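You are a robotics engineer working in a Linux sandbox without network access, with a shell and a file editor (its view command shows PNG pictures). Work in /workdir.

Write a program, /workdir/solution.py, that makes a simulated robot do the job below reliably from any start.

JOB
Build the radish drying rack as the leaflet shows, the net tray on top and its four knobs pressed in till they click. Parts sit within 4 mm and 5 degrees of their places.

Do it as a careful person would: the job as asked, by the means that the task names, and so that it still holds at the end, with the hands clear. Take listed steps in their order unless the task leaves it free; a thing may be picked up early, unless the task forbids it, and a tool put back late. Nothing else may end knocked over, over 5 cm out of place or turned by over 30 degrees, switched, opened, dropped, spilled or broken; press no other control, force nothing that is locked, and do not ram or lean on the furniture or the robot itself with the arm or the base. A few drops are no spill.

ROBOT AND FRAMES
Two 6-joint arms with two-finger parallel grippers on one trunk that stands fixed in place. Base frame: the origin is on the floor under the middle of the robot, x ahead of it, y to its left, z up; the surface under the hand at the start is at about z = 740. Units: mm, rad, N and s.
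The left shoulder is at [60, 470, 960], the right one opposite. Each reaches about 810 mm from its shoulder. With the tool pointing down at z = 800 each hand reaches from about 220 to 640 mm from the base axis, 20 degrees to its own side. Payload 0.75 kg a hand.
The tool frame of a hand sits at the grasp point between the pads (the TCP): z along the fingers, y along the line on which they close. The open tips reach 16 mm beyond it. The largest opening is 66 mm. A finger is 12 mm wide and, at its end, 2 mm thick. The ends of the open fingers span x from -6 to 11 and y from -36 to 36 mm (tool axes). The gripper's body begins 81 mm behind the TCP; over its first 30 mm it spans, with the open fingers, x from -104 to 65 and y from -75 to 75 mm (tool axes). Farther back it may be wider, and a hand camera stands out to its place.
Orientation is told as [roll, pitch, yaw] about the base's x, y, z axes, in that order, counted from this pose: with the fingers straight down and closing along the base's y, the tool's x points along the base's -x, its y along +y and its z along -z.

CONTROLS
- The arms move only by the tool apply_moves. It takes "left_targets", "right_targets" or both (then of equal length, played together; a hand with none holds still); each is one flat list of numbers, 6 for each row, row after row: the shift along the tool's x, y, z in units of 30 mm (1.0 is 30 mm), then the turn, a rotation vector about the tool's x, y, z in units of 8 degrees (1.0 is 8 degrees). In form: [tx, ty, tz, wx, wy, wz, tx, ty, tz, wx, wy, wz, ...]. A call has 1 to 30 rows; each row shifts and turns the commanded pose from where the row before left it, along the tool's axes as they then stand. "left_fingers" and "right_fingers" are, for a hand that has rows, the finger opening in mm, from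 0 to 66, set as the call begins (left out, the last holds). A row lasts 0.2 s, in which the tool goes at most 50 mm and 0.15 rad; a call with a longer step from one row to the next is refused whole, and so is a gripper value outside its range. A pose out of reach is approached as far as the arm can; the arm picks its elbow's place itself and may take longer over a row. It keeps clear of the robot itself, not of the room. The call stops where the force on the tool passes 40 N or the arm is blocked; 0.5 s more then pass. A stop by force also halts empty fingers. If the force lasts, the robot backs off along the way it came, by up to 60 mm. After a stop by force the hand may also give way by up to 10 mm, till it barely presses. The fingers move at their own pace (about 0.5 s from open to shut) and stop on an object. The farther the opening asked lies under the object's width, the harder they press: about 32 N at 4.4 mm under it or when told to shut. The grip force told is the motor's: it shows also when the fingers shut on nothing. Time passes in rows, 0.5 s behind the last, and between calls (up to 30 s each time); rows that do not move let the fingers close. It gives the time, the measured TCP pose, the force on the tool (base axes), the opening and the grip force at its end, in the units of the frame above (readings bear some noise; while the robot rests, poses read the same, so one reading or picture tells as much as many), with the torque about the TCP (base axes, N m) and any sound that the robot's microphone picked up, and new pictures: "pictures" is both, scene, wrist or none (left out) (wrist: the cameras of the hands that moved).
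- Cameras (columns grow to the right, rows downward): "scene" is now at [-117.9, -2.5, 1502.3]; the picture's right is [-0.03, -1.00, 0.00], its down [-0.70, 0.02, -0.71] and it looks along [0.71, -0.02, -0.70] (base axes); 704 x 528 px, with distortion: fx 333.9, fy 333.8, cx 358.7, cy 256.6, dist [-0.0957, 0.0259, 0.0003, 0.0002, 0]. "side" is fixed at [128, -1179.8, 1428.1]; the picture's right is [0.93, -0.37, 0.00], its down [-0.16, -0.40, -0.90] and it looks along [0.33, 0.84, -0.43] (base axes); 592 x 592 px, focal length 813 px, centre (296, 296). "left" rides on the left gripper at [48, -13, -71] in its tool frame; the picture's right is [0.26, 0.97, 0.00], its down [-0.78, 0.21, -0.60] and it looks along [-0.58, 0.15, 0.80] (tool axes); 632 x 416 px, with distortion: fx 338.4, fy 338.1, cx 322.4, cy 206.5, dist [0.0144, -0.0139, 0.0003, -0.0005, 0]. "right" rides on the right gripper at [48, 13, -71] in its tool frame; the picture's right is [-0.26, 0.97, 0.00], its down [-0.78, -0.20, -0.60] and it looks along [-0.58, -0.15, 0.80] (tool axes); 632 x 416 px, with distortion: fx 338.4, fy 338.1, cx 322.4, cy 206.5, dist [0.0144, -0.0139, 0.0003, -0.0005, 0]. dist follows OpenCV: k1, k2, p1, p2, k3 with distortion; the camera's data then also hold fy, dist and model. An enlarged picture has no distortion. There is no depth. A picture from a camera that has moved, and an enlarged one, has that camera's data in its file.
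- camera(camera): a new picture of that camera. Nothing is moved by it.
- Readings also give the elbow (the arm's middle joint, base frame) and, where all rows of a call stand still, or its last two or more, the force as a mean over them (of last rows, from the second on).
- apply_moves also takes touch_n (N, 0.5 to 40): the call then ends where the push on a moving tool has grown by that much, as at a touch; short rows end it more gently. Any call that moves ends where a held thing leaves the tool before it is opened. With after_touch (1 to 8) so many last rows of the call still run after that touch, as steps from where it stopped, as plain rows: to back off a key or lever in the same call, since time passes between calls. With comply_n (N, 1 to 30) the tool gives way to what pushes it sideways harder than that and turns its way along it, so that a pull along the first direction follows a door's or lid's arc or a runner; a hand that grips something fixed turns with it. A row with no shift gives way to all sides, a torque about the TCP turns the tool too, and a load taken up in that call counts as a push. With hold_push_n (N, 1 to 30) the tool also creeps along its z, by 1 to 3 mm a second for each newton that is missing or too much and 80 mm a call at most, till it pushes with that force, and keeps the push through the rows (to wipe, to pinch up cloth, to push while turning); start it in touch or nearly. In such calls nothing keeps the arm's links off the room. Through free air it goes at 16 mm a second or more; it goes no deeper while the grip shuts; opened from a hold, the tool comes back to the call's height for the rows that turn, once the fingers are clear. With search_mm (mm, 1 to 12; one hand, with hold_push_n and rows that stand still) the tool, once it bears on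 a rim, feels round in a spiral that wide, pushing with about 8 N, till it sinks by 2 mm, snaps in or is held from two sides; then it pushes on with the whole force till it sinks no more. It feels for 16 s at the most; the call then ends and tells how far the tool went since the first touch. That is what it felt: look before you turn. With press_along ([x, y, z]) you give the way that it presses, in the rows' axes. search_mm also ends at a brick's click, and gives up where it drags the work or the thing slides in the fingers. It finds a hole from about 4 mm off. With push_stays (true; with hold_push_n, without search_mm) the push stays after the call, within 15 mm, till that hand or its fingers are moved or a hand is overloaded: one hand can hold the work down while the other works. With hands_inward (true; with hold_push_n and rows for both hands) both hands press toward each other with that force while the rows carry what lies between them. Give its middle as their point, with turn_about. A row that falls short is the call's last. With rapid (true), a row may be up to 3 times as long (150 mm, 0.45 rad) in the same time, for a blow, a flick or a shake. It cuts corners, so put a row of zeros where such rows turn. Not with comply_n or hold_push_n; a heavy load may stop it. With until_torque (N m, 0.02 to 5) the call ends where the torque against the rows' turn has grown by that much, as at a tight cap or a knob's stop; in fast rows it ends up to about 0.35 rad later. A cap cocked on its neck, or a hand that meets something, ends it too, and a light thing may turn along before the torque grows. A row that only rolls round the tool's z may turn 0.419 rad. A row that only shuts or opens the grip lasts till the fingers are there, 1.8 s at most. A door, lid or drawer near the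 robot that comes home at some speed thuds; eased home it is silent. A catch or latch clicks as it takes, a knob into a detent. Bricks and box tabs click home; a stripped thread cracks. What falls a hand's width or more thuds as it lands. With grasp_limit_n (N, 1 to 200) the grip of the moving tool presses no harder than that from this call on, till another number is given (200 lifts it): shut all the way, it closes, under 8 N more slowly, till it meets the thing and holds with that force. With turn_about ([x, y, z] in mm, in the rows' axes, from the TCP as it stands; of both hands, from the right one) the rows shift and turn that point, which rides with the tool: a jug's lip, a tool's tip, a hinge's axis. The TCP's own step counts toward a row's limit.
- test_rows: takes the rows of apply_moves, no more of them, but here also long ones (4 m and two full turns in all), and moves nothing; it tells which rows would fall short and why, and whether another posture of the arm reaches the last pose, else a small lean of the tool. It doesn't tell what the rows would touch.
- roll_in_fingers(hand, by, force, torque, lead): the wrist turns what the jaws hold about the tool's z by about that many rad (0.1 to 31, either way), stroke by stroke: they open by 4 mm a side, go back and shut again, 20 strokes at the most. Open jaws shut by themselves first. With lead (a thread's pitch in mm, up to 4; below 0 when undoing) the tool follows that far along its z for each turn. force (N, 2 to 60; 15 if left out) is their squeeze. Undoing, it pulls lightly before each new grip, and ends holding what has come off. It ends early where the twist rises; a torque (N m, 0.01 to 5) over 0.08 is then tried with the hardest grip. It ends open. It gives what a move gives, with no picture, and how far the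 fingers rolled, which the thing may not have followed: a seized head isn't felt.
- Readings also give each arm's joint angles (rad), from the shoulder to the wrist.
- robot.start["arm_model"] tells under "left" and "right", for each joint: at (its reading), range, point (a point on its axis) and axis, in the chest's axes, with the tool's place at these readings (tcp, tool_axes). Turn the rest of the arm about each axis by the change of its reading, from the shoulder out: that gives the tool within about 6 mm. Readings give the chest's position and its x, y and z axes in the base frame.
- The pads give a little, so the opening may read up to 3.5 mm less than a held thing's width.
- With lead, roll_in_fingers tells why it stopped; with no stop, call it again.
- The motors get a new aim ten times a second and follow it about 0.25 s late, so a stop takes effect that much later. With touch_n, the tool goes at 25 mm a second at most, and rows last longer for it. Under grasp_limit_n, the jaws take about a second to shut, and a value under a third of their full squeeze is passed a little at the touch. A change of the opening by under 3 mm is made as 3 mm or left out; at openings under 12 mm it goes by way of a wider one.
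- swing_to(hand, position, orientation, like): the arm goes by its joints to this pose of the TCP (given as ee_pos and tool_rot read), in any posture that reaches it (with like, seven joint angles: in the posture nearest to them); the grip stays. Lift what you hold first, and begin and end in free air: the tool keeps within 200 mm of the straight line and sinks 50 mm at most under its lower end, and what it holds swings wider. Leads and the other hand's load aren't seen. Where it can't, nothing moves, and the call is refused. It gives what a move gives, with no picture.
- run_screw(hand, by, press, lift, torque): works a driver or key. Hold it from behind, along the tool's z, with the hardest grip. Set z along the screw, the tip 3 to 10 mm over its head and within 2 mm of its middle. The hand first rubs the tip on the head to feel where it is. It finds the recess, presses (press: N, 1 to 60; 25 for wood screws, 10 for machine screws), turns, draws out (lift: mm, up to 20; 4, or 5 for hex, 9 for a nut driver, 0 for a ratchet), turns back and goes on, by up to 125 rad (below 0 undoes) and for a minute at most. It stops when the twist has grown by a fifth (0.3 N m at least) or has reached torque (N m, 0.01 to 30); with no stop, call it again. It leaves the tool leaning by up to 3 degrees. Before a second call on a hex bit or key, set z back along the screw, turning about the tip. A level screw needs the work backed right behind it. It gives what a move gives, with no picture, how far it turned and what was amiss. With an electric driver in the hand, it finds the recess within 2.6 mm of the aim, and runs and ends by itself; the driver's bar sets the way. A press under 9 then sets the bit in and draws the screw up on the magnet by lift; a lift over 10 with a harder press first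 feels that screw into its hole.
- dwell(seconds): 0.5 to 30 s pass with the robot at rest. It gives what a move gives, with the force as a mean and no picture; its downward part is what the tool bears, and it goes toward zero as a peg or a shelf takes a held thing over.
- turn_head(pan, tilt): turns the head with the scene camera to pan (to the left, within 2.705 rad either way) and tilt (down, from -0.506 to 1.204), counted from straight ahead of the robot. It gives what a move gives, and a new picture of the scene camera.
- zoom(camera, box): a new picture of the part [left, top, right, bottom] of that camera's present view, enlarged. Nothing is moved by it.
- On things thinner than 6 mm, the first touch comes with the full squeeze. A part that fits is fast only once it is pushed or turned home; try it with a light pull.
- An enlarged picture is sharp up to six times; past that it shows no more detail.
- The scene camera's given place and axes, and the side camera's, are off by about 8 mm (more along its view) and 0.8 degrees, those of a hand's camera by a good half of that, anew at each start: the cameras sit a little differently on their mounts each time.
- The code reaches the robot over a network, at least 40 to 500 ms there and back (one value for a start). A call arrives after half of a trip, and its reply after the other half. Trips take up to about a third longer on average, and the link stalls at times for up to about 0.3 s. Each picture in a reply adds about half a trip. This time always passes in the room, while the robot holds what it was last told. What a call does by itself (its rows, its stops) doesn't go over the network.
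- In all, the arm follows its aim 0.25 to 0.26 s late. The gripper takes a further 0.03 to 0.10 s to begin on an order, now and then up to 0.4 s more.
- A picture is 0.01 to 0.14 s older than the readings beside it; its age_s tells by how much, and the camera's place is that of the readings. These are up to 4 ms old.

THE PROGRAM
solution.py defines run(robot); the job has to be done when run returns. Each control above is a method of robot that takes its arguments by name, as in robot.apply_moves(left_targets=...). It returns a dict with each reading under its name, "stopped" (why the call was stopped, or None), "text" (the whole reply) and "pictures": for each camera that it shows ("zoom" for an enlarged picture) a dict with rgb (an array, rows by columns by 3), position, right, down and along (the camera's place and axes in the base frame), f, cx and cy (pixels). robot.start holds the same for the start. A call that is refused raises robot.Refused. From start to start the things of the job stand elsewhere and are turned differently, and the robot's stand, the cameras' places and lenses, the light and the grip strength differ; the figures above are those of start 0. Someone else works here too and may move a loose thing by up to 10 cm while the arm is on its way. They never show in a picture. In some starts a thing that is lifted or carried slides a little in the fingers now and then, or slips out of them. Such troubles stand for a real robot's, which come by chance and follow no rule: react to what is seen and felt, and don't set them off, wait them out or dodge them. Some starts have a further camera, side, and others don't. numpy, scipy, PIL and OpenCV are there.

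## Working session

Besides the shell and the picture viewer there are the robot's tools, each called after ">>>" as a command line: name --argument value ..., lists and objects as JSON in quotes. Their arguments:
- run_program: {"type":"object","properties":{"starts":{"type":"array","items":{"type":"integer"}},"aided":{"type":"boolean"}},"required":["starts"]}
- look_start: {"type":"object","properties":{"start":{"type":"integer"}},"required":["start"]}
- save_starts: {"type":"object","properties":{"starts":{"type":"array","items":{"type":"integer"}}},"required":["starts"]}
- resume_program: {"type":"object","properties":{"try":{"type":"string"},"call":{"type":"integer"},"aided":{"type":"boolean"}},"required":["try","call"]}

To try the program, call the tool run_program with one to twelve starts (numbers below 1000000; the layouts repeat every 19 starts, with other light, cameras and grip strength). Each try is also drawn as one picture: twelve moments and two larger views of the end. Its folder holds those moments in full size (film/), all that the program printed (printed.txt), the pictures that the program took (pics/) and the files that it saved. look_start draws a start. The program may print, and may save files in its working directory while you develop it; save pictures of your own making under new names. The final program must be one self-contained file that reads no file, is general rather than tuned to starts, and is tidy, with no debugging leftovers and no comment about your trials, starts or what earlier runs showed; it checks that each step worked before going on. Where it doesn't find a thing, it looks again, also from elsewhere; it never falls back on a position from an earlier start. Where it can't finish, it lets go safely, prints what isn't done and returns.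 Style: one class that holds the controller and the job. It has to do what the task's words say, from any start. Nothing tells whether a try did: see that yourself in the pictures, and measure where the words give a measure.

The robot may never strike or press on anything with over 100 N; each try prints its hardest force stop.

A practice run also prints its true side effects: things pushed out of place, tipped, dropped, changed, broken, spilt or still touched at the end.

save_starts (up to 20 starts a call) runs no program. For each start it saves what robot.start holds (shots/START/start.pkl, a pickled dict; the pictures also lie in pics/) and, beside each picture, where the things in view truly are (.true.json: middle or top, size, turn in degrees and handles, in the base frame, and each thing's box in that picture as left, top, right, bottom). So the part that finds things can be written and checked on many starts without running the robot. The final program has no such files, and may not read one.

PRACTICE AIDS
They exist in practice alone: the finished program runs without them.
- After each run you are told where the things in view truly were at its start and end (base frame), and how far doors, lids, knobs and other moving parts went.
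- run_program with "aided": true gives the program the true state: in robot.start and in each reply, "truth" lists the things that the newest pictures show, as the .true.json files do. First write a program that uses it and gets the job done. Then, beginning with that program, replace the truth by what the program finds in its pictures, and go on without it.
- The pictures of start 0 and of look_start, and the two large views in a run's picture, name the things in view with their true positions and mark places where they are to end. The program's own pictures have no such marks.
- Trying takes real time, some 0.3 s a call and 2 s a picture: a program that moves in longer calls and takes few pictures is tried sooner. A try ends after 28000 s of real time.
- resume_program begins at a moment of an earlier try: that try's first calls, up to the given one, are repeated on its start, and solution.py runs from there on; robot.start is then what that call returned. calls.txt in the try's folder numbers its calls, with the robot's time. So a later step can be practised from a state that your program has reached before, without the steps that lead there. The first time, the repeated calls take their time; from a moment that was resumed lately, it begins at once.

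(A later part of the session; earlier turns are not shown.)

```bash
cd /workdir; sed -n 278,500p src/h_job.py
```

```text
    def calibrate(self):
        """Calibrates the head, then each arm over its nearest tray; again if that was moved meanwhile."""
        self.park(*self.arms)
        self.calibrate_head()
        self.survey()
        arms = self.arms
        for _ in range(3):
            trays = [min(of_kind(self.things, *TRAYS), key=lambda t: np.linalg.norm(place_of(t) - arm.shoulder))
                     for arm in arms]
            for arm, tray in zip(arms, trays):
                self.make_way(arm)
                self.calibrate_arm(arm, tray)
            self.survey()
            arms = [arm for arm, tray in zip(arms, trays) if len(arm.sightings) < 4
                    or np.linalg.norm(place_of(of_kind(self.things, tray.kind)[0]) - place_of(tray)) > 3]
            if not arms:
                self.calibrated = True
                return self.search_closely()
        raise RuntimeError(f"the {arms[0].name} arm could not be calibrated")

    def check_hold(self, arm, view):
        """Sees how the load sits in the fingers; it may have slid or turned between them."""
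        thing, hold, results = arm.held, arm.held.T, []
        for handicap, doubt in ((0, thing.doubt), (0.05, FRESH_HOLD), (0.1, spread((7, 1.5, 7), (2, 12, 2)))):
            thing.parent, thing.T = frame(np.eye(4), arm.hand), hold
            groups, left = fit([view], self.things + arm.fingers, [(thing.parent, doubt)], wanted=[thing])
            attach(thing, arm.hand)
            results.append((agreement(groups)[0] - handicap, thing.T, left[0] + spread(0.2, 0.2)))
        share, thing.T, thing.doubt = max(results, key=lambda result: result[0])
        return share

    def look(self, arm, target, play=1.0):
        """Corrects from fresh pictures where the hand, its load and a target are; play scales the target's own doubt."""
        views = [self.hand_view(arm)]
        if arm.held:
            self.check_hold(arm, views[0])
        if target is None:
            return views[0]
        root = lineage(target)[-1]
        group = family(self.things, root)
        wanted, free = list(group), [(arm.hand, spread(1.5, 0.4)), (root, leeway(root, 5, 2))]
        if target is not root:
            free.append((target, play * spread((0.6, 0.6, 0.4), (0.4, 0.4, 0.3) if target.kind in TRAYS else (1.5, 1.5, 0))))
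        if arm.held and arm.held.kind in TRAYS:
            lens = frame(np.eye(4), self.lens)
            views.append(self.head_view(skins([target, arm.held]), lens))
            wanted.append(arm.held)
            free += [(lens, spread(2, 0.1)), (arm.held, spread(0.5, 0.3))]
        groups, _ = fit(views, self.things + arm.fingers + [arm.body], free, wanted)
        if agreement(groups, group)[0] < 0.5 or agreement(groups, [target])[0] < 0.4:
            raise RuntimeError(f"the {target.kind} is not where it was")
        keep_pose(arm)
        return views[0]

    def see_lean(self, arm, socket):
        """Sees by how many degrees the post in the hand leans in the socket that it stands in."""
        post, view = arm.held, self.hand_view(arm)
        post.parent, post.T = socket, np.eye(4)
        free = [(arm.hand, spread(1.2, 0.4)), (post, spread((0.25, 0.25, 0.1), (2, 2, 0)))]
        fit([view], self.things + arm.fingers, free, [post, socket.parent])
        attach(post, arm.hand)
        keep_pose(arm)
        return angle_between(world(post)[:3, 2], world(socket)[:3, 2])

    def see_neighbours(self, arm, view, thing):
        """Corrects from a view where the things round a lying thing are."""
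        for other in self.things:
            if other.parent is None and other is not thing and KDTree(skins([other])).query(place_of(thing))[0] < 60:
                before, group = other.T, family(self.things, other)
                if not borne_out(view, [t for t in self.things if t not in group] + arm.fingers, group):
                    other.T = before

    # ------------------------------------------------------------ handling

    def plan(self, thing, goal):
        for arm in self.arms:
            arm.slack = np.eye(4)
        points = self.points(thing)
        return best_move(takings(self.arms, thing, points), goal, points, min(1.0, 0.4 * self.setbacks))

    def seize(self, arm, thing, hold):
        """Grips a thing so that it has the pose hold in the hand; tells whether, seen from near by, there was room."""
        opening = opening_for(part(thing.kind, hold))
        self.travel(arm, world(thing) @ inverse(hold) @ pose(-BACK_OFF * UP), opening=opening)
        view = self.look(arm, thing)
        T = world(thing) @ inverse(hold)
        if is_lying(thing):
            self.see_neighbours(arm, view, thing)
            if clearance(arm, self.reach(arm, T), self.points(thing), opening, low=True) < 1.5:
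                return False
        self.square_up(arm, T @ pose((5 - BACK_OFF) * UP), 1.2)
        self.slide(arm, TCP, carry(T, -20 * UP), 10)
        self.slide(arm, TCP, T[:3, 3] + 2 * UP, 7)
        self.settle(arm, TCP, T[:3, 3], 1.0, 3)
        if np.linalg.norm(place_of(arm.hand) - T[:3, 3]) < 7:
            self.set_fingers(arm, 0)
        if not -3.5 < arm.width - WIDTHS[thing.kind] < 1.5 + 11 * abs(hold[1, 2]):
            self.back_off(arm, opening)
            raise RuntimeError(f"the {arm.name} hand did not get hold of the {thing.kind}")
        thing.origin, thing.doubt, arm.held, arm.fumbled, self.snapped = world(thing), FRESH_HOLD, thing, False, False
        self.awkward = [other for other in self.awkward if other is not thing]
        attach(thing, arm.hand)
        return True

    def back_off(self, arm, opening):
        self.set_fingers(arm, opening)
        self.slide(arm, TCP, carry(arm.hand.T, -BACK_OFF * UP), 10)

    def release(self, arm, seat, T):
        """Lets go of the load, which then has the pose T in the frame of seat, and draws the hand back."""
        thing, arm.held = arm.held, None
        if thing:
            opening, thing.parent, thing.T = opening_for(thing), seat, T
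            self.back_off(arm, opening)

    def glide(self, arm, point, goal, heights, slant):
        """Lowers a point of the hand by these heights above goal till it bears on something; gives where it is from goal.

        It steers by slant times its drop at the most, for joints that turn back make the hand jump.
        """
        limit = RESISTANCE if arm.held.kind == "knob" and heights[0] < 12 else TOUCH - WEIGHTS[arm.held.kind]
        for height in heights:
            here = carry(arm.hand.T, point)
            aside, drop = (goal - here) * (1, 1, 0), here[2] - goal[2] - height
            if drop > 0.5:
                aside = unit(aside) * min(np.linalg.norm(aside), slant * drop)
                self.slide(arm, point, here + aside - drop * UP, 12, 0.5, CAUTION * (1 if slant > 0.3 else 3))
            if arm.force[2] > limit:
                self.send(arm, [arm.aim] * 4)
            if arm.force[2] > limit:
                break
        return carry(arm.hand.T, point) - goal

    def bear(self, arm, force):
        """Bears down on what the hand has met; the command shifts as the soft joints give, so the hand stays put."""
        motion = jacobian(arm.q)[:3]
        shift = -force * motion @ (motion[2] / STIFFNESS)
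        self.send(arm, [backward(shifted(forward(arm.aim), share * shift)) for share in (0.3, 0.65, 1)])

    def lower(self, arm, seat, goal, play):
        """Brings the load gently down to goal in the seat's frame, if it is in line within play; tells if it sits."""
        thing = arm.held

        def target(height):
            return shifted(world(frame(goal, seat)), height * UP)

        def glide(heights, slant):
            inward = LEAD * unit((arm.shoulder - place_of(arm.hand)) * (1, 1, 0))
            return self.glide(arm, carry(thing.T, foot(thing)), carry(target(0), foot(thing)) + inward, heights, slant)

        self.settle(arm, carry(thing.T, foot(thing)), carry(target(HOVER), foot(thing)), 4.0, 2)
        self.square_up(arm, target(HOVER) @ inverse(thing.T), (0.5, 0.5, 0.25) if thing.kind in TRAYS else 0.5)
        if seat is None:
            glide((20, 15, 10, 6, 3, 1, -1, -3), 0.4)
            return True
        loosely = thing.kind == "post" and seat.kind in TRAYS
        if loosely:
            self.send(arm, [arm.aim] * 2, grasp_limit_n=1)
        glide((20, 18, 16.5), 0.8)
        self.look(arm, seat)
        miss = glide((15.5, 14.3, 13), 0.6)
        if max(np.hypot(*miss[:2]), angle_between(world(thing)[:3, 2], target(0)[:3, 2])) > play:
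            return False
        miss = glide((11, 9, 7, 5), 0.25)
        if loosely:
            return self.stroke(arm, frame(goal, seat))
        if miss[2] > 9 or glide((2.6, 0.5, 0.5), 0.1)[2] > 2.3:
            return False
        self.bear(arm, WEIGHTS[thing.kind] + 0.5)
        return True

    def stroke(self, arm, socket):
        """Slides a light grip straight down a post, which seats it and sets it upright; tells whether it stands so."""
        post, points = arm.held, self.points(arm.held)
        self.check_hold(arm, self.hand_view(arm))
        if (place_of(post) - place_of(socket))[2] > 7.5:
            return False
        self.glide(arm, carry(post.T, grip_on(post)), carry(world(socket), grip_on(post)), (2.6, 0.5), 0.1)
        aside, caution = np.zeros(3), 10 * CAUTION
        for length in (15, 6, 4):
            grip, lowest = carry(post.T, grip_on(post)), self.reach(arm, shifted(arm.hand.T, -(length + 2) * UP))
            if clearance(arm, lowest, points, opening_for(post)) > 1:
                self.slide(arm, grip, carry(arm.hand.T, grip) + aside - length * UP, 1.5, 0.5, caution)
                if self.see_lean(arm, socket) < UPRIGHT:
                    return True
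                aside, caution = carry(world(socket), grip_on(post)) - carry(world(post), grip_on(post)), 3 * CAUTION
        arm.fumbled = True
        raise RuntimeError("a post does not stand upright")

    def draw_out(self, arm, seat, goal):
        """Lifts the load straight up till it is clear of its seat."""
        if arm.held:
            height = (world(arm.held) - world(frame(goal, seat)))[2, 3]
            self.lift(arm, carry(arm.held.T, foot(arm.held)), HOVER - height)
            self.set_fingers(arm, 0)

    def leave(self, arm, seat, goal):
        """Leaves the load at goal, a pose in the frame of seat (None: on the table), and checks that it sits there."""
        thing = arm.held
        for attempt in range(6):
            arm.slack, hold = np.eye(4), thing.T
            play, whim = PLAYS[thing.kind] * (1 + 0.09 * attempt), 0.7 * (self.setbacks + attempt // 2)
            T = best_leaving(arm, thing.kind, hold, world(frame(goal, seat)), self.points(thing), whim)[1]
            if T is None:
                raise RuntimeError(f"the {thing.kind} cannot be set down as it is held")
            goal = inverse(world(frame(np.eye(4), seat))) @ T @ hold
            self.travel(arm, shifted(T, HOVER * UP))
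            self.look(arm, seat)
            seated = False
            try:
                seated = angle_between(hold[:3, 2], thing.T[:3, 2]) < 5 and self.lower(arm, seat, goal, play)
            finally:
                if not seated:
                    self.draw_out(arm, seat, goal)
            if seated:
                break
        else:
            arm.fumbled = thing.kind not in TRAYS
            raise RuntimeError(f"the {thing.kind} does not go into its place")
        self.release(arm, seat, goal)
        self.look(arm, thing, 4.0)
        off, lean = inverse(goal) @ thing.T, {"post": 4, "knob": 8}.get(thing.kind, 2)
        if seat and (np.linalg.norm(off[:3, 3]) > 3 or angle_between(off[:3, 2], UP) > lean):
```

```bash
cd /workdir; cat src/0_head.py src/a_geometry.py src/b_shapes.py; cat dev/dbg.py dev/w.py | head -150
```

```text
"""Builds the radish drying rack: drip tray, posts, slatted tray, posts, net tray, knobs.

The parts are found by fitting their shapes to the edges in the pictures. Lengths are in mm,
angles in rad unless a name or a note says degrees.
"""

import contextlib
import itertools
from types import SimpleNamespace

import cv2
import numpy as np
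from scipy.optimize import least_squares
from scipy.spatial import ConvexHull, KDTree
from scipy.spatial.transform import Rotation

TABLE_Z = 740.0


# ---------------------------------------------------------------- poses

UP = np.array([0.0, 0.0, 1.0])
TOOL_DOWN = np.diag([-1.0, 1.0, -1.0])


def pose(place=(0, 0, 0), turn=None):
    """A 4 x 4 pose from a place and a rotation matrix."""
    T = np.eye(4)
    T[:3, 3] = place
    if turn is not None:
        T[:3, :3] = turn
    return T


def inverse(T):
    return pose(-T[:3, :3].T @ T[:3, 3], T[:3, :3].T)


def carry(T, points):
    """Points of the frame T, told in the frame that T is told in."""
    return np.asarray(points, float) @ T[:3, :3].T + T[:3, 3]


def rotation(vector):
    return cv2.Rodrigues(np.asarray(vector, float))[0]


def rotation_vector(R):
    return Rotation.from_matrix(R).as_rotvec()


def about_z(angle):
    c, s = np.cos(angle), np.sin(angle)
    return np.array([[c, -s, 0], [s, c, 0], [0, 0, 1]])


def about_y(angle):
    c, s = np.cos(angle), np.sin(angle)
    return np.array([[c, 0, s], [0, 1, 0], [-s, 0, c]])


def twist(step):
    """The pose for a shift and a rotation vector."""
    return pose(step[:3], rotation(step[3:]))


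def untwist(T):
    return np.r_[T[:3, 3], rotation_vector(T[:3, :3])]


def shifted(T, by):
    return pose(T[:3, 3] + by, T[:3, :3])


def unit(v):
    return v / np.maximum(np.linalg.norm(v, axis=-1, keepdims=True), 1e-9)


def wrap(angle):
    return (angle + np.pi) % (2 * np.pi) - np.pi


def bearing(v):
    return np.arctan2(v[1], v[0])


def angle_between(a, b):
    """In degrees."""
    return np.degrees(np.arccos(np.clip(unit(a) @ unit(b), -1, 1)))


def spread(shift, turn):
    """Six standard deviations from millimetres and degrees (one number or three each)."""
    return np.r_[np.ones(3) * shift, np.radians(np.ones(3) * turn)] + 1e-6


def frame(T, parent=None, shape=None, **more):
    """A node of the scene, equal only to itself: a pose in its parent's frame, and perhaps a shape."""
    return SimpleNamespace(identity=object(), T=T, parent=parent, shape=shape, **more)


def world(node):
    return node.T if node.parent is None else world(node.parent) @ node.T


def lineage(node):
    return [] if node is None else [node] + lineage(node.parent)


def family(nodes, elder):
    """Of these nodes, the elder and all that it bears."""
    return [node for node in nodes if elder in lineage(node)]


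def place_of(node):
    return world(node)[:3, 3]


def attach(node, parent):
    """Hangs a node on another parent without moving it."""
    T = world(node)
    node.parent, node.T = parent, T if parent is None else inverse(world(parent)) @ T


# ---------------------------------------------------------------- shapes

TABLE, BAMBOO, BROWN, BOARD, HOLE, METAL, NET, RED, DARK, ROOM = range(10)
COLOURS = np.array([(95, 118, 135), (175, 140, 85), (135, 90, 60), (88, 60, 48), (42, 24, 14),
                    (160, 160, 158), (55, 115, 70), (155, 40, 35), (36, 36, 36), (165, 162, 152)], float)


def lathe(profile, x=0.0, y=0.0):
    """Bands of a turned solid; the profile's (radius, z, material) run upward along its outside."""
    return [(x, y, r0, z0, r1, z1, m) for (r0, z0, m), (r1, z1, _) in zip(profile, profile[1:])]


def hull(corners, material):
    """A convex solid: its face planes, its edges and its material."""
    corners = np.array(corners, float)
    solid = ConvexHull(corners)
    planes, edges = solid.equations, []
    for face, neighbours in enumerate(solid.neighbors):
        for k, other in enumerate(neighbours):
            if other > face and planes[face, :3] @ planes[other, :3] < 0.99:
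                edges.append(corners[np.delete(solid.simplices[face], k)])
    return np.unique(planes.round(6), axis=0), np.array(edges), material


def block(xs, ys, zs, material):
    return hull(list(itertools.product(xs, ys, zs)), material)


def shape(bands=(), hulls=(), hidden=(), fine=()):
    """A shape of turned bands and convex solids; hidden solids give no edges, fine ones only from near by."""
    bands = np.array(bands, float).reshape(-1, 7)
    rings = np.unique(np.r_[bands[:, :4], bands[:, [0, 1, 4, 5]]], axis=0)
    rings = rings[rings[:, 2] > 0]
    solids = [*hulls, *hidden, *fine]
    rim = np.c_[rings[:, 2], rings[:, 2], 0 * rings[:, 2]]
    extent = np.concatenate([rings[:, [0, 1, 3]] - rim, rings[:, [0, 1, 3]] + rim]
                            + [edges.reshape(-1, 3) for _, edges, _ in solids])
    lines, details = (np.concatenate([np.zeros((0, 2, 3))] + [solid[1] for solid in some]) for some in (hulls, fine))
    return SimpleNamespace(bands=bands, rings=rings, lines=lines, details=details, solids=solids,
                           low=extent.min(0), high=extent.max(0))


def cast_shape(form, origin, rays):
    """Distance, material and normal where unit rays from origin first meet a shape."""
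    count = len(rays)
    reach, material, normal = np.full(count, np.inf), np.zeros(count, int), np.zeros((count, 3))
    every = np.arange(count)

    def take(t, m, n):
        nearer = t < reach
        reach[nearer], material[nearer], normal[nearer] = t[nearer], m[nearer], n[nearer]

    if len(form.bands):
        x, y, r0, z0, r1, z1, kind = form.bands.T
        ox, oy, oz = origin[0] - x, origin[1] - y, origin[2] - z0
        dx, dy, dz = rays[:, :1], rays[:, 1:2], rays[:, 2:]
        flat = z0 == z1
        slope = (r1 - r0) / np.where(flat, 1, z1 - z0)
        radius = r0 + slope * oz
        a = dx * dx + dy * dy - (slope * dz) ** 2
        b = ox * dx + oy * dy - radius * slope * dz
        root = np.sqrt(b * b - a * (ox * ox + oy * oy - radius ** 2))
        t = np.where(flat, -oz / dz, (-b - np.sign(z1 - z0) * root) / a)
        px, py = ox + t * dx, oy + t * dy
        r = np.hypot(px, py)
        share = np.where(flat, (r - r0) / (r1 - r0), (oz + t * dz) / (z1 - z0))
        t = np.where((t > 0) & (share >= 0) & (share <= 1), t, np.inf)
        k = t.argmin(1)
        out = (z1 - z0)[k] / r[every, k]
        take(t[every, k], kind[k].astype(int),
             unit(np.c_[px[every, k] * out, py[every, k] * out, (r0 - r1)[k]]))
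    for planes, _, kind in form.solids:
        rate = rays @ planes[:, :3].T
        t = -(planes[:, :3] @ origin + planes[:, 3]) / rate
        entries = np.where(rate < 0, t, -np.inf)
        k = entries.argmax(1)
        entry = entries[every, k]
        hit = (entry > 0) & (entry < np.where(rate > 0, t, np.inf).min(1))
        take(np.where(hit, entry, np.inf), np.full(count, kind), planes[k, :3])
    return reach, material, normal


def cast(things, origin, rays):
    """As cast_shape for a whole scene on the table; also tells which thing is met (-1: none)."""
    with np.errstate(all="ignore"):
        reach = np.where(rays[:, 2] < 0, (TABLE_Z - 3 - origin[2]) / rays[:, 2], 1e6)
        material, normal = np.full(len(rays), TABLE), np.tile(UP, (len(rays), 1))
        owner = np.full(len(rays), -1)
        for number, thing in enumerate(things):
            T, form = world(thing), thing.shape
            start, local = carry(inverse(T), origin), rays @ T[:3, :3]
            a, b = (form.low - 0.1 - start) / local, (form.high + 0.1 - start) / local
            near = np.flatnonzero(np.maximum(np.minimum(a, b).max(1), 0) < np.maximum(a, b).min(1))
            if len(near):
                t, m, n = cast_shape(form, start, local[near])
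                nearer = t < np.where(owner[near] < 0, np.inf, reach[near])
                k = near[nearer]
                reach[k], material[k], owner[k] = t[nearer], m[nearer], number
                normal[k] = n[nearer] @ T[:3, :3].T
    return reach, material, normal, owner


def outline(form, eye, pitch):
    """Points and tangents along a shape's edges and silhouettes, pitch radians apart for the eye."""
    x, y, r0, z0, r1, z1, _ = form.bands[form.bands[:, 3] < form.bands[:, 5]].T
    ex, ey = eye[0] - x, eye[1] - y
    cosine = (r0 + (r1 - r0) / (z1 - z0) * (eye[2] - z0)) / np.maximum(np.hypot(ex, ey), 1e-6)
    lines = [form.lines, form.details] if np.linalg.norm(eye) < 350 else [form.lines]
    for side in (1, -1):
        phi = np.arctan2(ey, ex) + side * np.arccos(np.clip(cosine, -1, 1))
        ends = [np.c_[x + r * np.cos(phi), y + r * np.sin(phi), z] for r, z in ((r0, z0), (r1, z1))]
        lines.append(np.stack(ends, 1)[np.abs(cosine) < 1])
    points, tangents = [np.zeros((0, 3))], [np.zeros((0, 3))]
    for a, b in np.concatenate(lines):
        count = int(round(np.linalg.norm(b - a) / (pitch * np.linalg.norm((a + b) / 2 - eye))))
        points.append(a + np.outer((np.arange(count) + 0.5) / max(count, 1), b - a))
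        tangents.append(np.tile(unit(b - a), (count, 1)))
    for x, y, r, z in form.rings:
        count = max(6, int(3 * np.pi * r / (pitch * np.linalg.norm(eye - (x, y, z)))))
        phi = (np.arange(count) + 0.3) * 2 * np.pi / count
        points.append(np.c_[x + r * np.cos(phi), y + r * np.sin(phi), np.full(count, z)])
        tangents.append(np.c_[-np.sin(phi), np.cos(phi), np.zeros(count)])
    return np.concatenate(points), np.concatenate(tangents)


import pickle,time,traceback
np.set_printoptions(precision=1,suppress=True,linewidth=200)
def deg(x): return np.round(np.r_[x[:3],np.degrees(x[3:])],2)
class Log:
    def __init__(s,robot): s.robot=robot;s.log=[('start',{},robot.start)];s.start=robot.start;s.Refused=robot.Refused;s.truth=robot.start.get('truth');s.t=0
    def __getattr__(s,n):
        def f(**k):
            r=getattr(s.robot,n)(**k);s.log.append((n,k,r))
            if r.get('truth'): s.truth=r['truth']
            s.t=r.get('t',s.t)
            return r
        return f
    def save(s): pickle.dump(s.log,open('log.pkl','wb'))
LOG=open('dbg.txt','w')
def say(*a,**k):
    print(*a,*[f'{n}={np.round(v,2) if not isinstance(v,str) else v}' for n,v in k.items()],file=LOG,flush=True)
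def draw(view,groups,scale=1.5):
    im=cv2.resize(view.rgb.clip(0,255).astype(np.uint8),None,fx=scale,fy=scale,interpolation=cv2.INTER_CUBIC)
    for g in groups:
        if g.view is not view: continue
        ok=(g.weight>0)&(np.abs(edge_gaps(g))<1.3) if hasattr(g,'weight') else np.ones(len(g.points),bool)
        for p,o in zip(edge_pixels(g),ok):
            cv2.circle(im,tuple(int(x) for x in np.round(((p+.5)*scale-.5)*16)),14,(0,255,0) if o else (255,0,255),-1,cv2.LINE_AA,4)
    return im
def _note(self,tag,view=None,groups=(),**k):
    n=len(self.robot.log)-1
    say(f'[{n} {self.robot.t:.0f}s] {tag}',**k)
    if view is not None: cv2.imwrite(f'fit_{n:03d}_{tag.replace(" ","_")}.jpg',draw(view,groups)[...,::-1])
RackBuilder.note=_note
_fit=fit;LAST={}
def fit(views,things,free,wanted=None,search=True):
    g,l=_fit(views,things,free,wanted,search);LAST.update(views=views,groups=g,left=l);return g,l
def _n(s): return f'[{len(s.robot.log)-1} {s.robot.t:.0f}s]'
def _pic(s,tag):
    for k,v in enumerate(LAST.get('views',[])):
        cv2.imwrite(f'fit_{len(s.robot.log)-1:04d}_{tag.replace(" ","_")}{k or ""}.jpg',draw(v,LAST['groups'],1.5 if v.size[0]<800 else 1)[...,::-1],[1,80])
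def _r(v): return ' '.join(f'{x:.1f}' for x in v)
class X(RackBuilder):
    def advance(s):
        try: return super().advance()
        except (RuntimeError,s.robot.Refused) as e:
            tb=traceback.extract_tb(e.__traceback__)
            say(_n(s),'!!!',e,'<','<'.join(f.name for f in tb[::-1][:7]));s.errs=getattr(s,'errs',[])+[f'{len(s.robot.log)-1}:{e}'];raise
    def read(s,r):
        super().read(r)
        if r.get('heard') and hasattr(s.robot,'log'): say(_n(s),'HEARD',r['heard'])
    def survey(s):
        try: super().survey()
        finally:
            say(_n(s),'survey',str({k:s.missing(k) for k in COUNTS if s.missing(k)}),'; '.join(f'{t.kind} {place_of(t)[0]:.0f},{place_of(t)[1]:.0f},{place_of(t)[2]-740:.0f}' for t in s.things if t.parent is None),'built',len(family(s.things,of_kind(s.things,TRAYS[0])[0])) if s.things else 0)
    def calibrate_arm(s,arm,tray):
        super().calibrate_arm(arm,tray)
        res=[deg(untwist(inverse(modelled_pose(arm,q,arm.errors))@T)) for q,T,_ in arm.sightings]
        say(_n(s),'calibrated',arm.name,len(res),'res',_r(np.abs(res).max(0)) if res else '','err',_r(np.degrees(arm.errors[:6])),'|',_r(deg(arm.errors[6:12])))
    def check_hold(s,arm,view):
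        t=arm.held;h=t.T
        try: return super().check_hold(arm,view)
        finally:
            if not getattr(s,'_in',0): say(_n(s),'  hold',arm.name[0],_r(deg(untwist(t.T@inverse(h)))),f'a={agreement(LAST["groups"])[0]:.2f}/{agreement(LAST["groups"])[1]}');_pic(s,'hold')
            s._h=f' hold {_r(deg(untwist(t.T@inverse(h))))} a={agreement(LAST["groups"])[0]:.2f}/{agreement(LAST["groups"])[1]}'
    def look(s,arm,target,play=1.0):
        H=arm.hand.T;W=world(target) if target else None;s._h=''
        s._in=1
        try: return super().look(arm,target,play)
        finally:
            s._in=0
            g=LAST['groups'];rel=''
            if target:
                d=carry(inverse(arm.hand.T),place_of(target))-carry(inverse(H),W[:3,3])
                rel=f'{target.kind} rel {_r(arm.hand.T[:3,:3]@d)} moved {_r(place_of(target)-W[:3,3])} a={agreement(g,[target])[0]:.2f}/{agreement(g,[target])[1]} all={agreement(g)[0]:.2f}/{agreement(g)[1]}'
            say(_n(s),'  look',arm.name[0],rel,s._h);_pic(s,target.kind if target else 'hold')
    def move(s,plan,seat,goal):
        if plan.cost<np.inf: say(_n(s),'MOVE',plan.thing.kind,_r(place_of(plan.thing)),'->',_r(world(frame(goal,seat))[:3,3]),plan.arm.name,f'cost {plan.cost:.1f} tilt-in-hand {angle_between(plan.hold[:3,2],-UP):.0f}')
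        super().move(plan,seat,goal)
    def set_base(s,b):
        say(_n(s),'BASE',_r(place_of(b)),f'{np.degrees(bearing(b.T[:,0])):.0f}')
        try: super().set_base(b)
        finally: say(_n(s),'  site',_r(s.site[:3,3]),f'{np.degrees(bearing(s.site[:,0])):.0f}','got',_r(place_of(b)),f'{np.degrees(bearing(world(b)[:,0])):.0f}')
    def put_back(s,arm):
        say(_n(s),'PUT BACK',arm.held.kind);super().put_back(arm)
    def lift(s,arm,point,by):
        n=len(s.robot.log);p=carry(arm.hand.T,point);super().lift(arm,point,by)
        say(_n(s),f'    lift n={len(s.robot.log)-n}',_r(carry(arm.hand.T,point)-p),'F',_r(arm.force))
    def set_fingers(s,arm,o):
        super().set_fingers(arm,o)
        if not o: say(_n(s),'  grip',f'{arm.width:.1f}')
    def settle(s,arm,point,goal,*a):
        n=len(s.robot.log);r=super().settle(arm,point,goal,*a)
        say(_n(s),f'    settle z={goal[2]-740:.1f} n={len(s.robot.log)-n} off',_r(carry(arm.hand.T,point)-goal),'F',_r(arm.force));return r
    def glide(s,arm,point,goal,heights,slant):
        n=len(s.robot.log);e0=carry(arm.hand.T,point)-goal;r=super().glide(arm,point,goal,heights,slant)
        say(_n(s),f'    glide n={len(s.robot.log)-n} from',_r(e0),'to',_r(r),'F',_r(arm.force));return r
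    def truly(s,thing):
        if not s.robot.truth: return ''
        p=carry(world(thing),(29 if thing.kind=='post' else 4 if thing.kind=='knob' else 16)*UP)
        c=[t for t in s.robot.truth if thing.kind in t['name']]
        if not c: return ''
        t=min(c,key=lambda t:np.linalg.norm(t['centre']-p))
        return f"t{t['tilt']} z{t['centre'][2]:.0f} sway "+''.join(str(min(9,u['tilt'])) for u in s.robot.truth if 'post' in u['name'] and u is not t and np.linalg.norm(u['centre'][:2]-s.site[:2,3])<140 and u['centre'][2]>795)
    def bear(s,arm,f):
        p=place_of(arm.hand);a=s.truly(arm.held);super().bear(arm,f)
        say(_n(s),'    bear',arm.held.kind,'went',_r(place_of(arm.hand)-p),'F',_r(arm.force),a,'->',s.truly(arm.held))
    def stroke(s,arm,socket):
        s._p=place_of(arm.hand);r=super().stroke(arm,socket)
        say(_n(s),'    STROKE',r,'F',_r(arm.force));return r
    def see_lean(s,arm,socket):
        r=super().see_lean(arm,socket);g=LAST['groups']
        say(_n(s),f'    LEAN {r:.1f} true',s.truly(arm.held),'went',_r(place_of(arm.hand)-s._p),f'level {grip_on(arm.held)[2]:.0f} a={agreement(g,[arm.held])[0]:.2f} all={agreement(g)[0]:.2f}');_pic(s,'lean');return r
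    def see_neighbours(s,arm,view,thing):
        P=[t.T for t in s.things];super().see_neighbours(arm,view,thing)
        for t,T in zip(s.things,P):
            if t.T is not T: say(_n(s),'    neighbour',t.kind,_r(deg(untwist(inverse(T)@t.T))))
    def seize(s,arm,thing,hold):
        r=super().seize(arm,thing,hold)
        if not r: say(_n(s),'  NO ROOM')
        return r
    def calibrate_camera(s,arm,views):
        super().calibrate_camera(arm,views);say(_n(s),'  mount',_r(arm.camera.T[:3,3]-MOUNTS[arm.name][:3]))
    def square_up(s,arm,T,tol):
        n=len(s.robot.log);super().square_up(arm,T,tol)
        say(_n(s),f'    square n={len(s.robot.log)-n} off',_r(np.degrees(rotation_vector(T[:3,:3]@arm.hand.T[:3,:3].T))))
    def lower(s,arm,seat,goal,lean):
        r=super().lower(arm,seat,goal,lean);say(_n(s),'  lower',bool(r),_r(deg(untwist(inverse(world(frame(goal,seat)))@world(arm.held)))));return r
    def leave(s,arm,seat,goal):
        t=arm.held;super().leave(arm,seat,goal)
        if seat: say(_n(s),'  left','OK' if t.parent is seat else 'NOT SEATED',_r(carry(inverse(world(seat)),place_of(t))),f'tilt {angle_between(world(t)[:3,2],world(seat)[:3,2]):.1f}')
    def press(s,k):
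        say(_n(s),'PRESS',_r(place_of(k)),f'z0={k.T[2,3]:.1f}')
        try: super().press(k)
        finally: say(_n(s),'  pressed',f'F {max(r[a.name+"_ft_force"][2] for _,_,r in s.robot.log[-9:] if "t" in r and "left_ft_force" in r for a in s.arms):.1f}')
def run(robot):
    rb=Log(robot);x=X(rb);t0=time.process_time()
    try: x.work()
    except Exception: say(traceback.format_exc());print(traceback.format_exc())
    finally:
        print(f'{len(rb.log)} calls {rb.t:.0f}s cpu {time.process_time()-t0:.0f}',*getattr(x,'errs',[]),sep=' | ')
        for _,_,r in rb.log[1:]:
            for p in r.get('pictures',{}).values(): p['rgb']=cv2.imencode('.png',p['rgb'])[1]
        rb.save()
```

```bash
cd /workdir; grep -n -B3 '!!!' runs/070_start*/dbg.txt | cut -c1-230 | head -90; cat my/m.py
```

```text
runs/070_start100/dbg.txt-84-[190 492s]     lift n=3 -0.3 0.1 23.8 F 0.7 -0.5 -2.0
runs/070_start100/dbg.txt-85-[191 493s]   hold l 0.3 -1.2 -0.8 -0.2 0.0 -0.0 a=0.79/122
runs/070_start100/dbg.txt-86-[193 498s]   look l drip tray rel 0.6 -0.1 0.4 moved 0.4 0.0 -0.0 a=0.01/130 all=0.01/130  hold 0.1 -0.0 -0.1 0.0 -0.1 -0.1 a=0.61/132
runs/070_start100/dbg.txt:87:[193 498s] !!! the drip tray is not where it was < look<look<leave<leave<move<move<fill_corner
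--
runs/070_start100/dbg.txt-262-[501 988s]     STROKE True F 0.5 -0.5 3.3
runs/070_start100/dbg.txt-263-[501 988s]   lower True 0.0 0.0 0.0 -0.5 0.6 -0.0
runs/070_start100/dbg.txt-264-[504 992s]   look l post rel 0.3 0.4 -0.7 moved 0.2 0.3 0.0 a=0.37/38 all=0.83/600 
runs/070_start100/dbg.txt:265:[504 992s] !!! the post is not where it was < look<look<leave<leave<move<move<fill_corner
--
runs/070_start100/dbg.txt-305-[577 1090s]     STROKE True F 0.3 0.1 3.9
runs/070_start100/dbg.txt-306-[577 1090s]   lower True 0.0 0.0 0.0 -0.4 0.4 0.0
runs/070_start100/dbg.txt-307-[580 1093s]   look r post rel -0.0 0.8 -0.7 moved -0.3 0.5 0.1 a=0.36/36 all=0.85/593 
runs/070_start100/dbg.txt:308:[580 1093s] !!! the post is not where it was < look<look<leave<leave<move<move<fill_corner
--
runs/070_start102/dbg.txt-146-[275 550s] survey {} net tray 539,-333,0; slatted tray 489,471,0; drip tray 467,10,0; board 448,205,0; board 455,-179,0; knob 342,258,12; knob 450,-554,12; knob 318,99,12; knob 300,-260,12 built 5
runs/070_start102/dbg.txt-147-[275 550s] MOVE slatted tray 489.1 471.3 740.0 -> 466.6 9.7 830.0 left cost 1.3 tilt-in-hand 12
runs/070_start102/dbg.txt-148-[277 563s]   look l slatted tray rel 4.7 1.8 0.5 moved 5.2 0.8 -0.0 a=0.31/652 all=0.31/652 
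runs/070_start102/dbg.txt:149:[277 563s] !!! the slatted tray is not where it was < look<look<seize<seize<move<move<stack
--
runs/070_start102/dbg.txt-209-[393 737s]     STROKE True F 0.9 -0.6 3.0
runs/070_start102/dbg.txt-210-[393 737s]   lower True 0.0 -0.0 0.0 0.3 0.2 -0.0
runs/070_start102/dbg.txt-211-[396 742s]   look l post rel -0.1 -0.3 -0.5 moved 0.0 -0.3 0.1 a=0.26/34 all=0.83/592 
runs/070_start102/dbg.txt:212:[396 742s] !!! the post is not where it was < look<look<leave<leave<move<move<fill_corner
--
runs/070_start94/dbg.txt-241-[446 753s]     STROKE True F 0.1 0.9 3.5
runs/070_start94/dbg.txt-242-[446 753s]   lower True -0.0 -0.0 0.0 0.1 0.5 -0.0
runs/070_start94/dbg.txt-243-[449 757s]   look l post rel 0.5 -0.9 -0.6 moved 0.1 -0.3 -0.0 a=0.22/36 all=0.82/586 
runs/070_start94/dbg.txt:244:[449 757s] !!! the post is not where it was < look<look<leave<leave<move<move<fill_corner
--
runs/070_start96/dbg.txt-219-[426 800s]     STROKE True F 0.2 -1.0 3.4
runs/070_start96/dbg.txt-220-[426 800s]   lower True 0.0 0.0 0.0 -0.2 0.3 -0.0
runs/070_start96/dbg.txt-221-[429 804s]   look l post rel 0.1 0.1 -0.3 moved -0.1 0.4 -0.1 a=0.32/31 all=0.84/563 
runs/070_start96/dbg.txt:222:[429 804s] !!! the post is not where it was < look<look<leave<leave<move<move<fill_corner
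--
runs/070_start97/dbg.txt-256-[483 909s]     STROKE True F 1.0 1.0 3.9
runs/070_start97/dbg.txt-257-[483 909s]   lower True 0.0 -0.0 0.0 0.2 0.3 -0.0
runs/070_start97/dbg.txt-258-[486 913s]   look r post rel -0.2 -0.4 -0.6 moved -0.1 -0.1 0.0 a=0.34/41 all=0.82/582 
runs/070_start97/dbg.txt:259:[486 913s] !!! the post is not where it was < look<look<leave<leave<move<move<fill_corner
--
runs/070_start97/dbg.txt-318-[600 1119s]   look l net tray rel 0.1 0.0 0.4 moved 0.1 0.0 0.0 a=0.52/197 all=0.49/304  hold 0.1 0.0 -0.1 0.0 -0.1 0.2 a=0.63/104
runs/070_start97/dbg.txt-319-[602 1122s]     lift n=2 0.0 -0.1 12.1 F 2.1 -1.3 -1.1
runs/070_start97/dbg.txt-320-[603 1124s]   grip 22.5
runs/070_start97/dbg.txt:321:[603 1124s] !!! the net tray is not where it was < look<look<lower<lower<leave<leave<move
--
runs/070_start99/dbg.txt-210-[405 736s]     STROKE True F 0.4 -1.0 3.5
runs/070_start99/dbg.txt-211-[405 736s]   lower True 0.0 0.0 0.0 -0.4 0.0 0.0
runs/070_start99/dbg.txt-212-[408 740s]   look l post rel 0.2 0.5 -0.5 moved 0.3 0.3 0.0 a=0.20/35 all=0.77/552 
runs/070_start99/dbg.txt:213:[408 740s] !!! the post is not where it was < look<look<leave<leave<move<move<fill_corner
--
runs/070_start99/dbg.txt-413-[756 1255s]     bear knob went 0.4 -0.3 -0.1 F -2.6 3.3 3.3 t2 z959 sway 00000000 -> t2 z959 sway 00000000
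runs/070_start99/dbg.txt-414-[756 1255s]   lower True 1.3 -0.2 0.0 0.2 0.4 -0.3
runs/070_start99/dbg.txt-415-[759 1259s]   look l knob rel -0.6 -0.9 -0.5 moved -0.5 -0.6 -0.5 a=0.59/66 all=0.49/266 
runs/070_start99/dbg.txt:416:[759 1259s] !!! the knob is not where it was < look<look<leave<leave<move<move<fill_corner
import cv2,sys,glob,numpy as np
ims=[]
for a in sys.argv[2:]:
    d,n=a.split(':');f=sorted(glob.glob(f'/workdir/runs/{d}*/fit_{int(n):04d}_*.jpg'))[0];im=cv2.imread(f);im=cv2.resize(im,(948,624)) if im.shape[1]!=948 else im
    cv2.putText(im,a,(8,24),0,.8,(0,255,255),2);ims.append(im)
n=int(sys.argv[1])
while len(ims)%n: ims.append(ims[0]*0)
m=np.vstack([np.hstack(ims[i:i+n]) for i in range(0,len(ims),n)])
s=min(1,1700/m.shape[1]);cv2.imwrite('/workdir/my/a.png',cv2.resize(m,None,fx=s,fy=s,interpolation=cv2.INTER_AREA))
```

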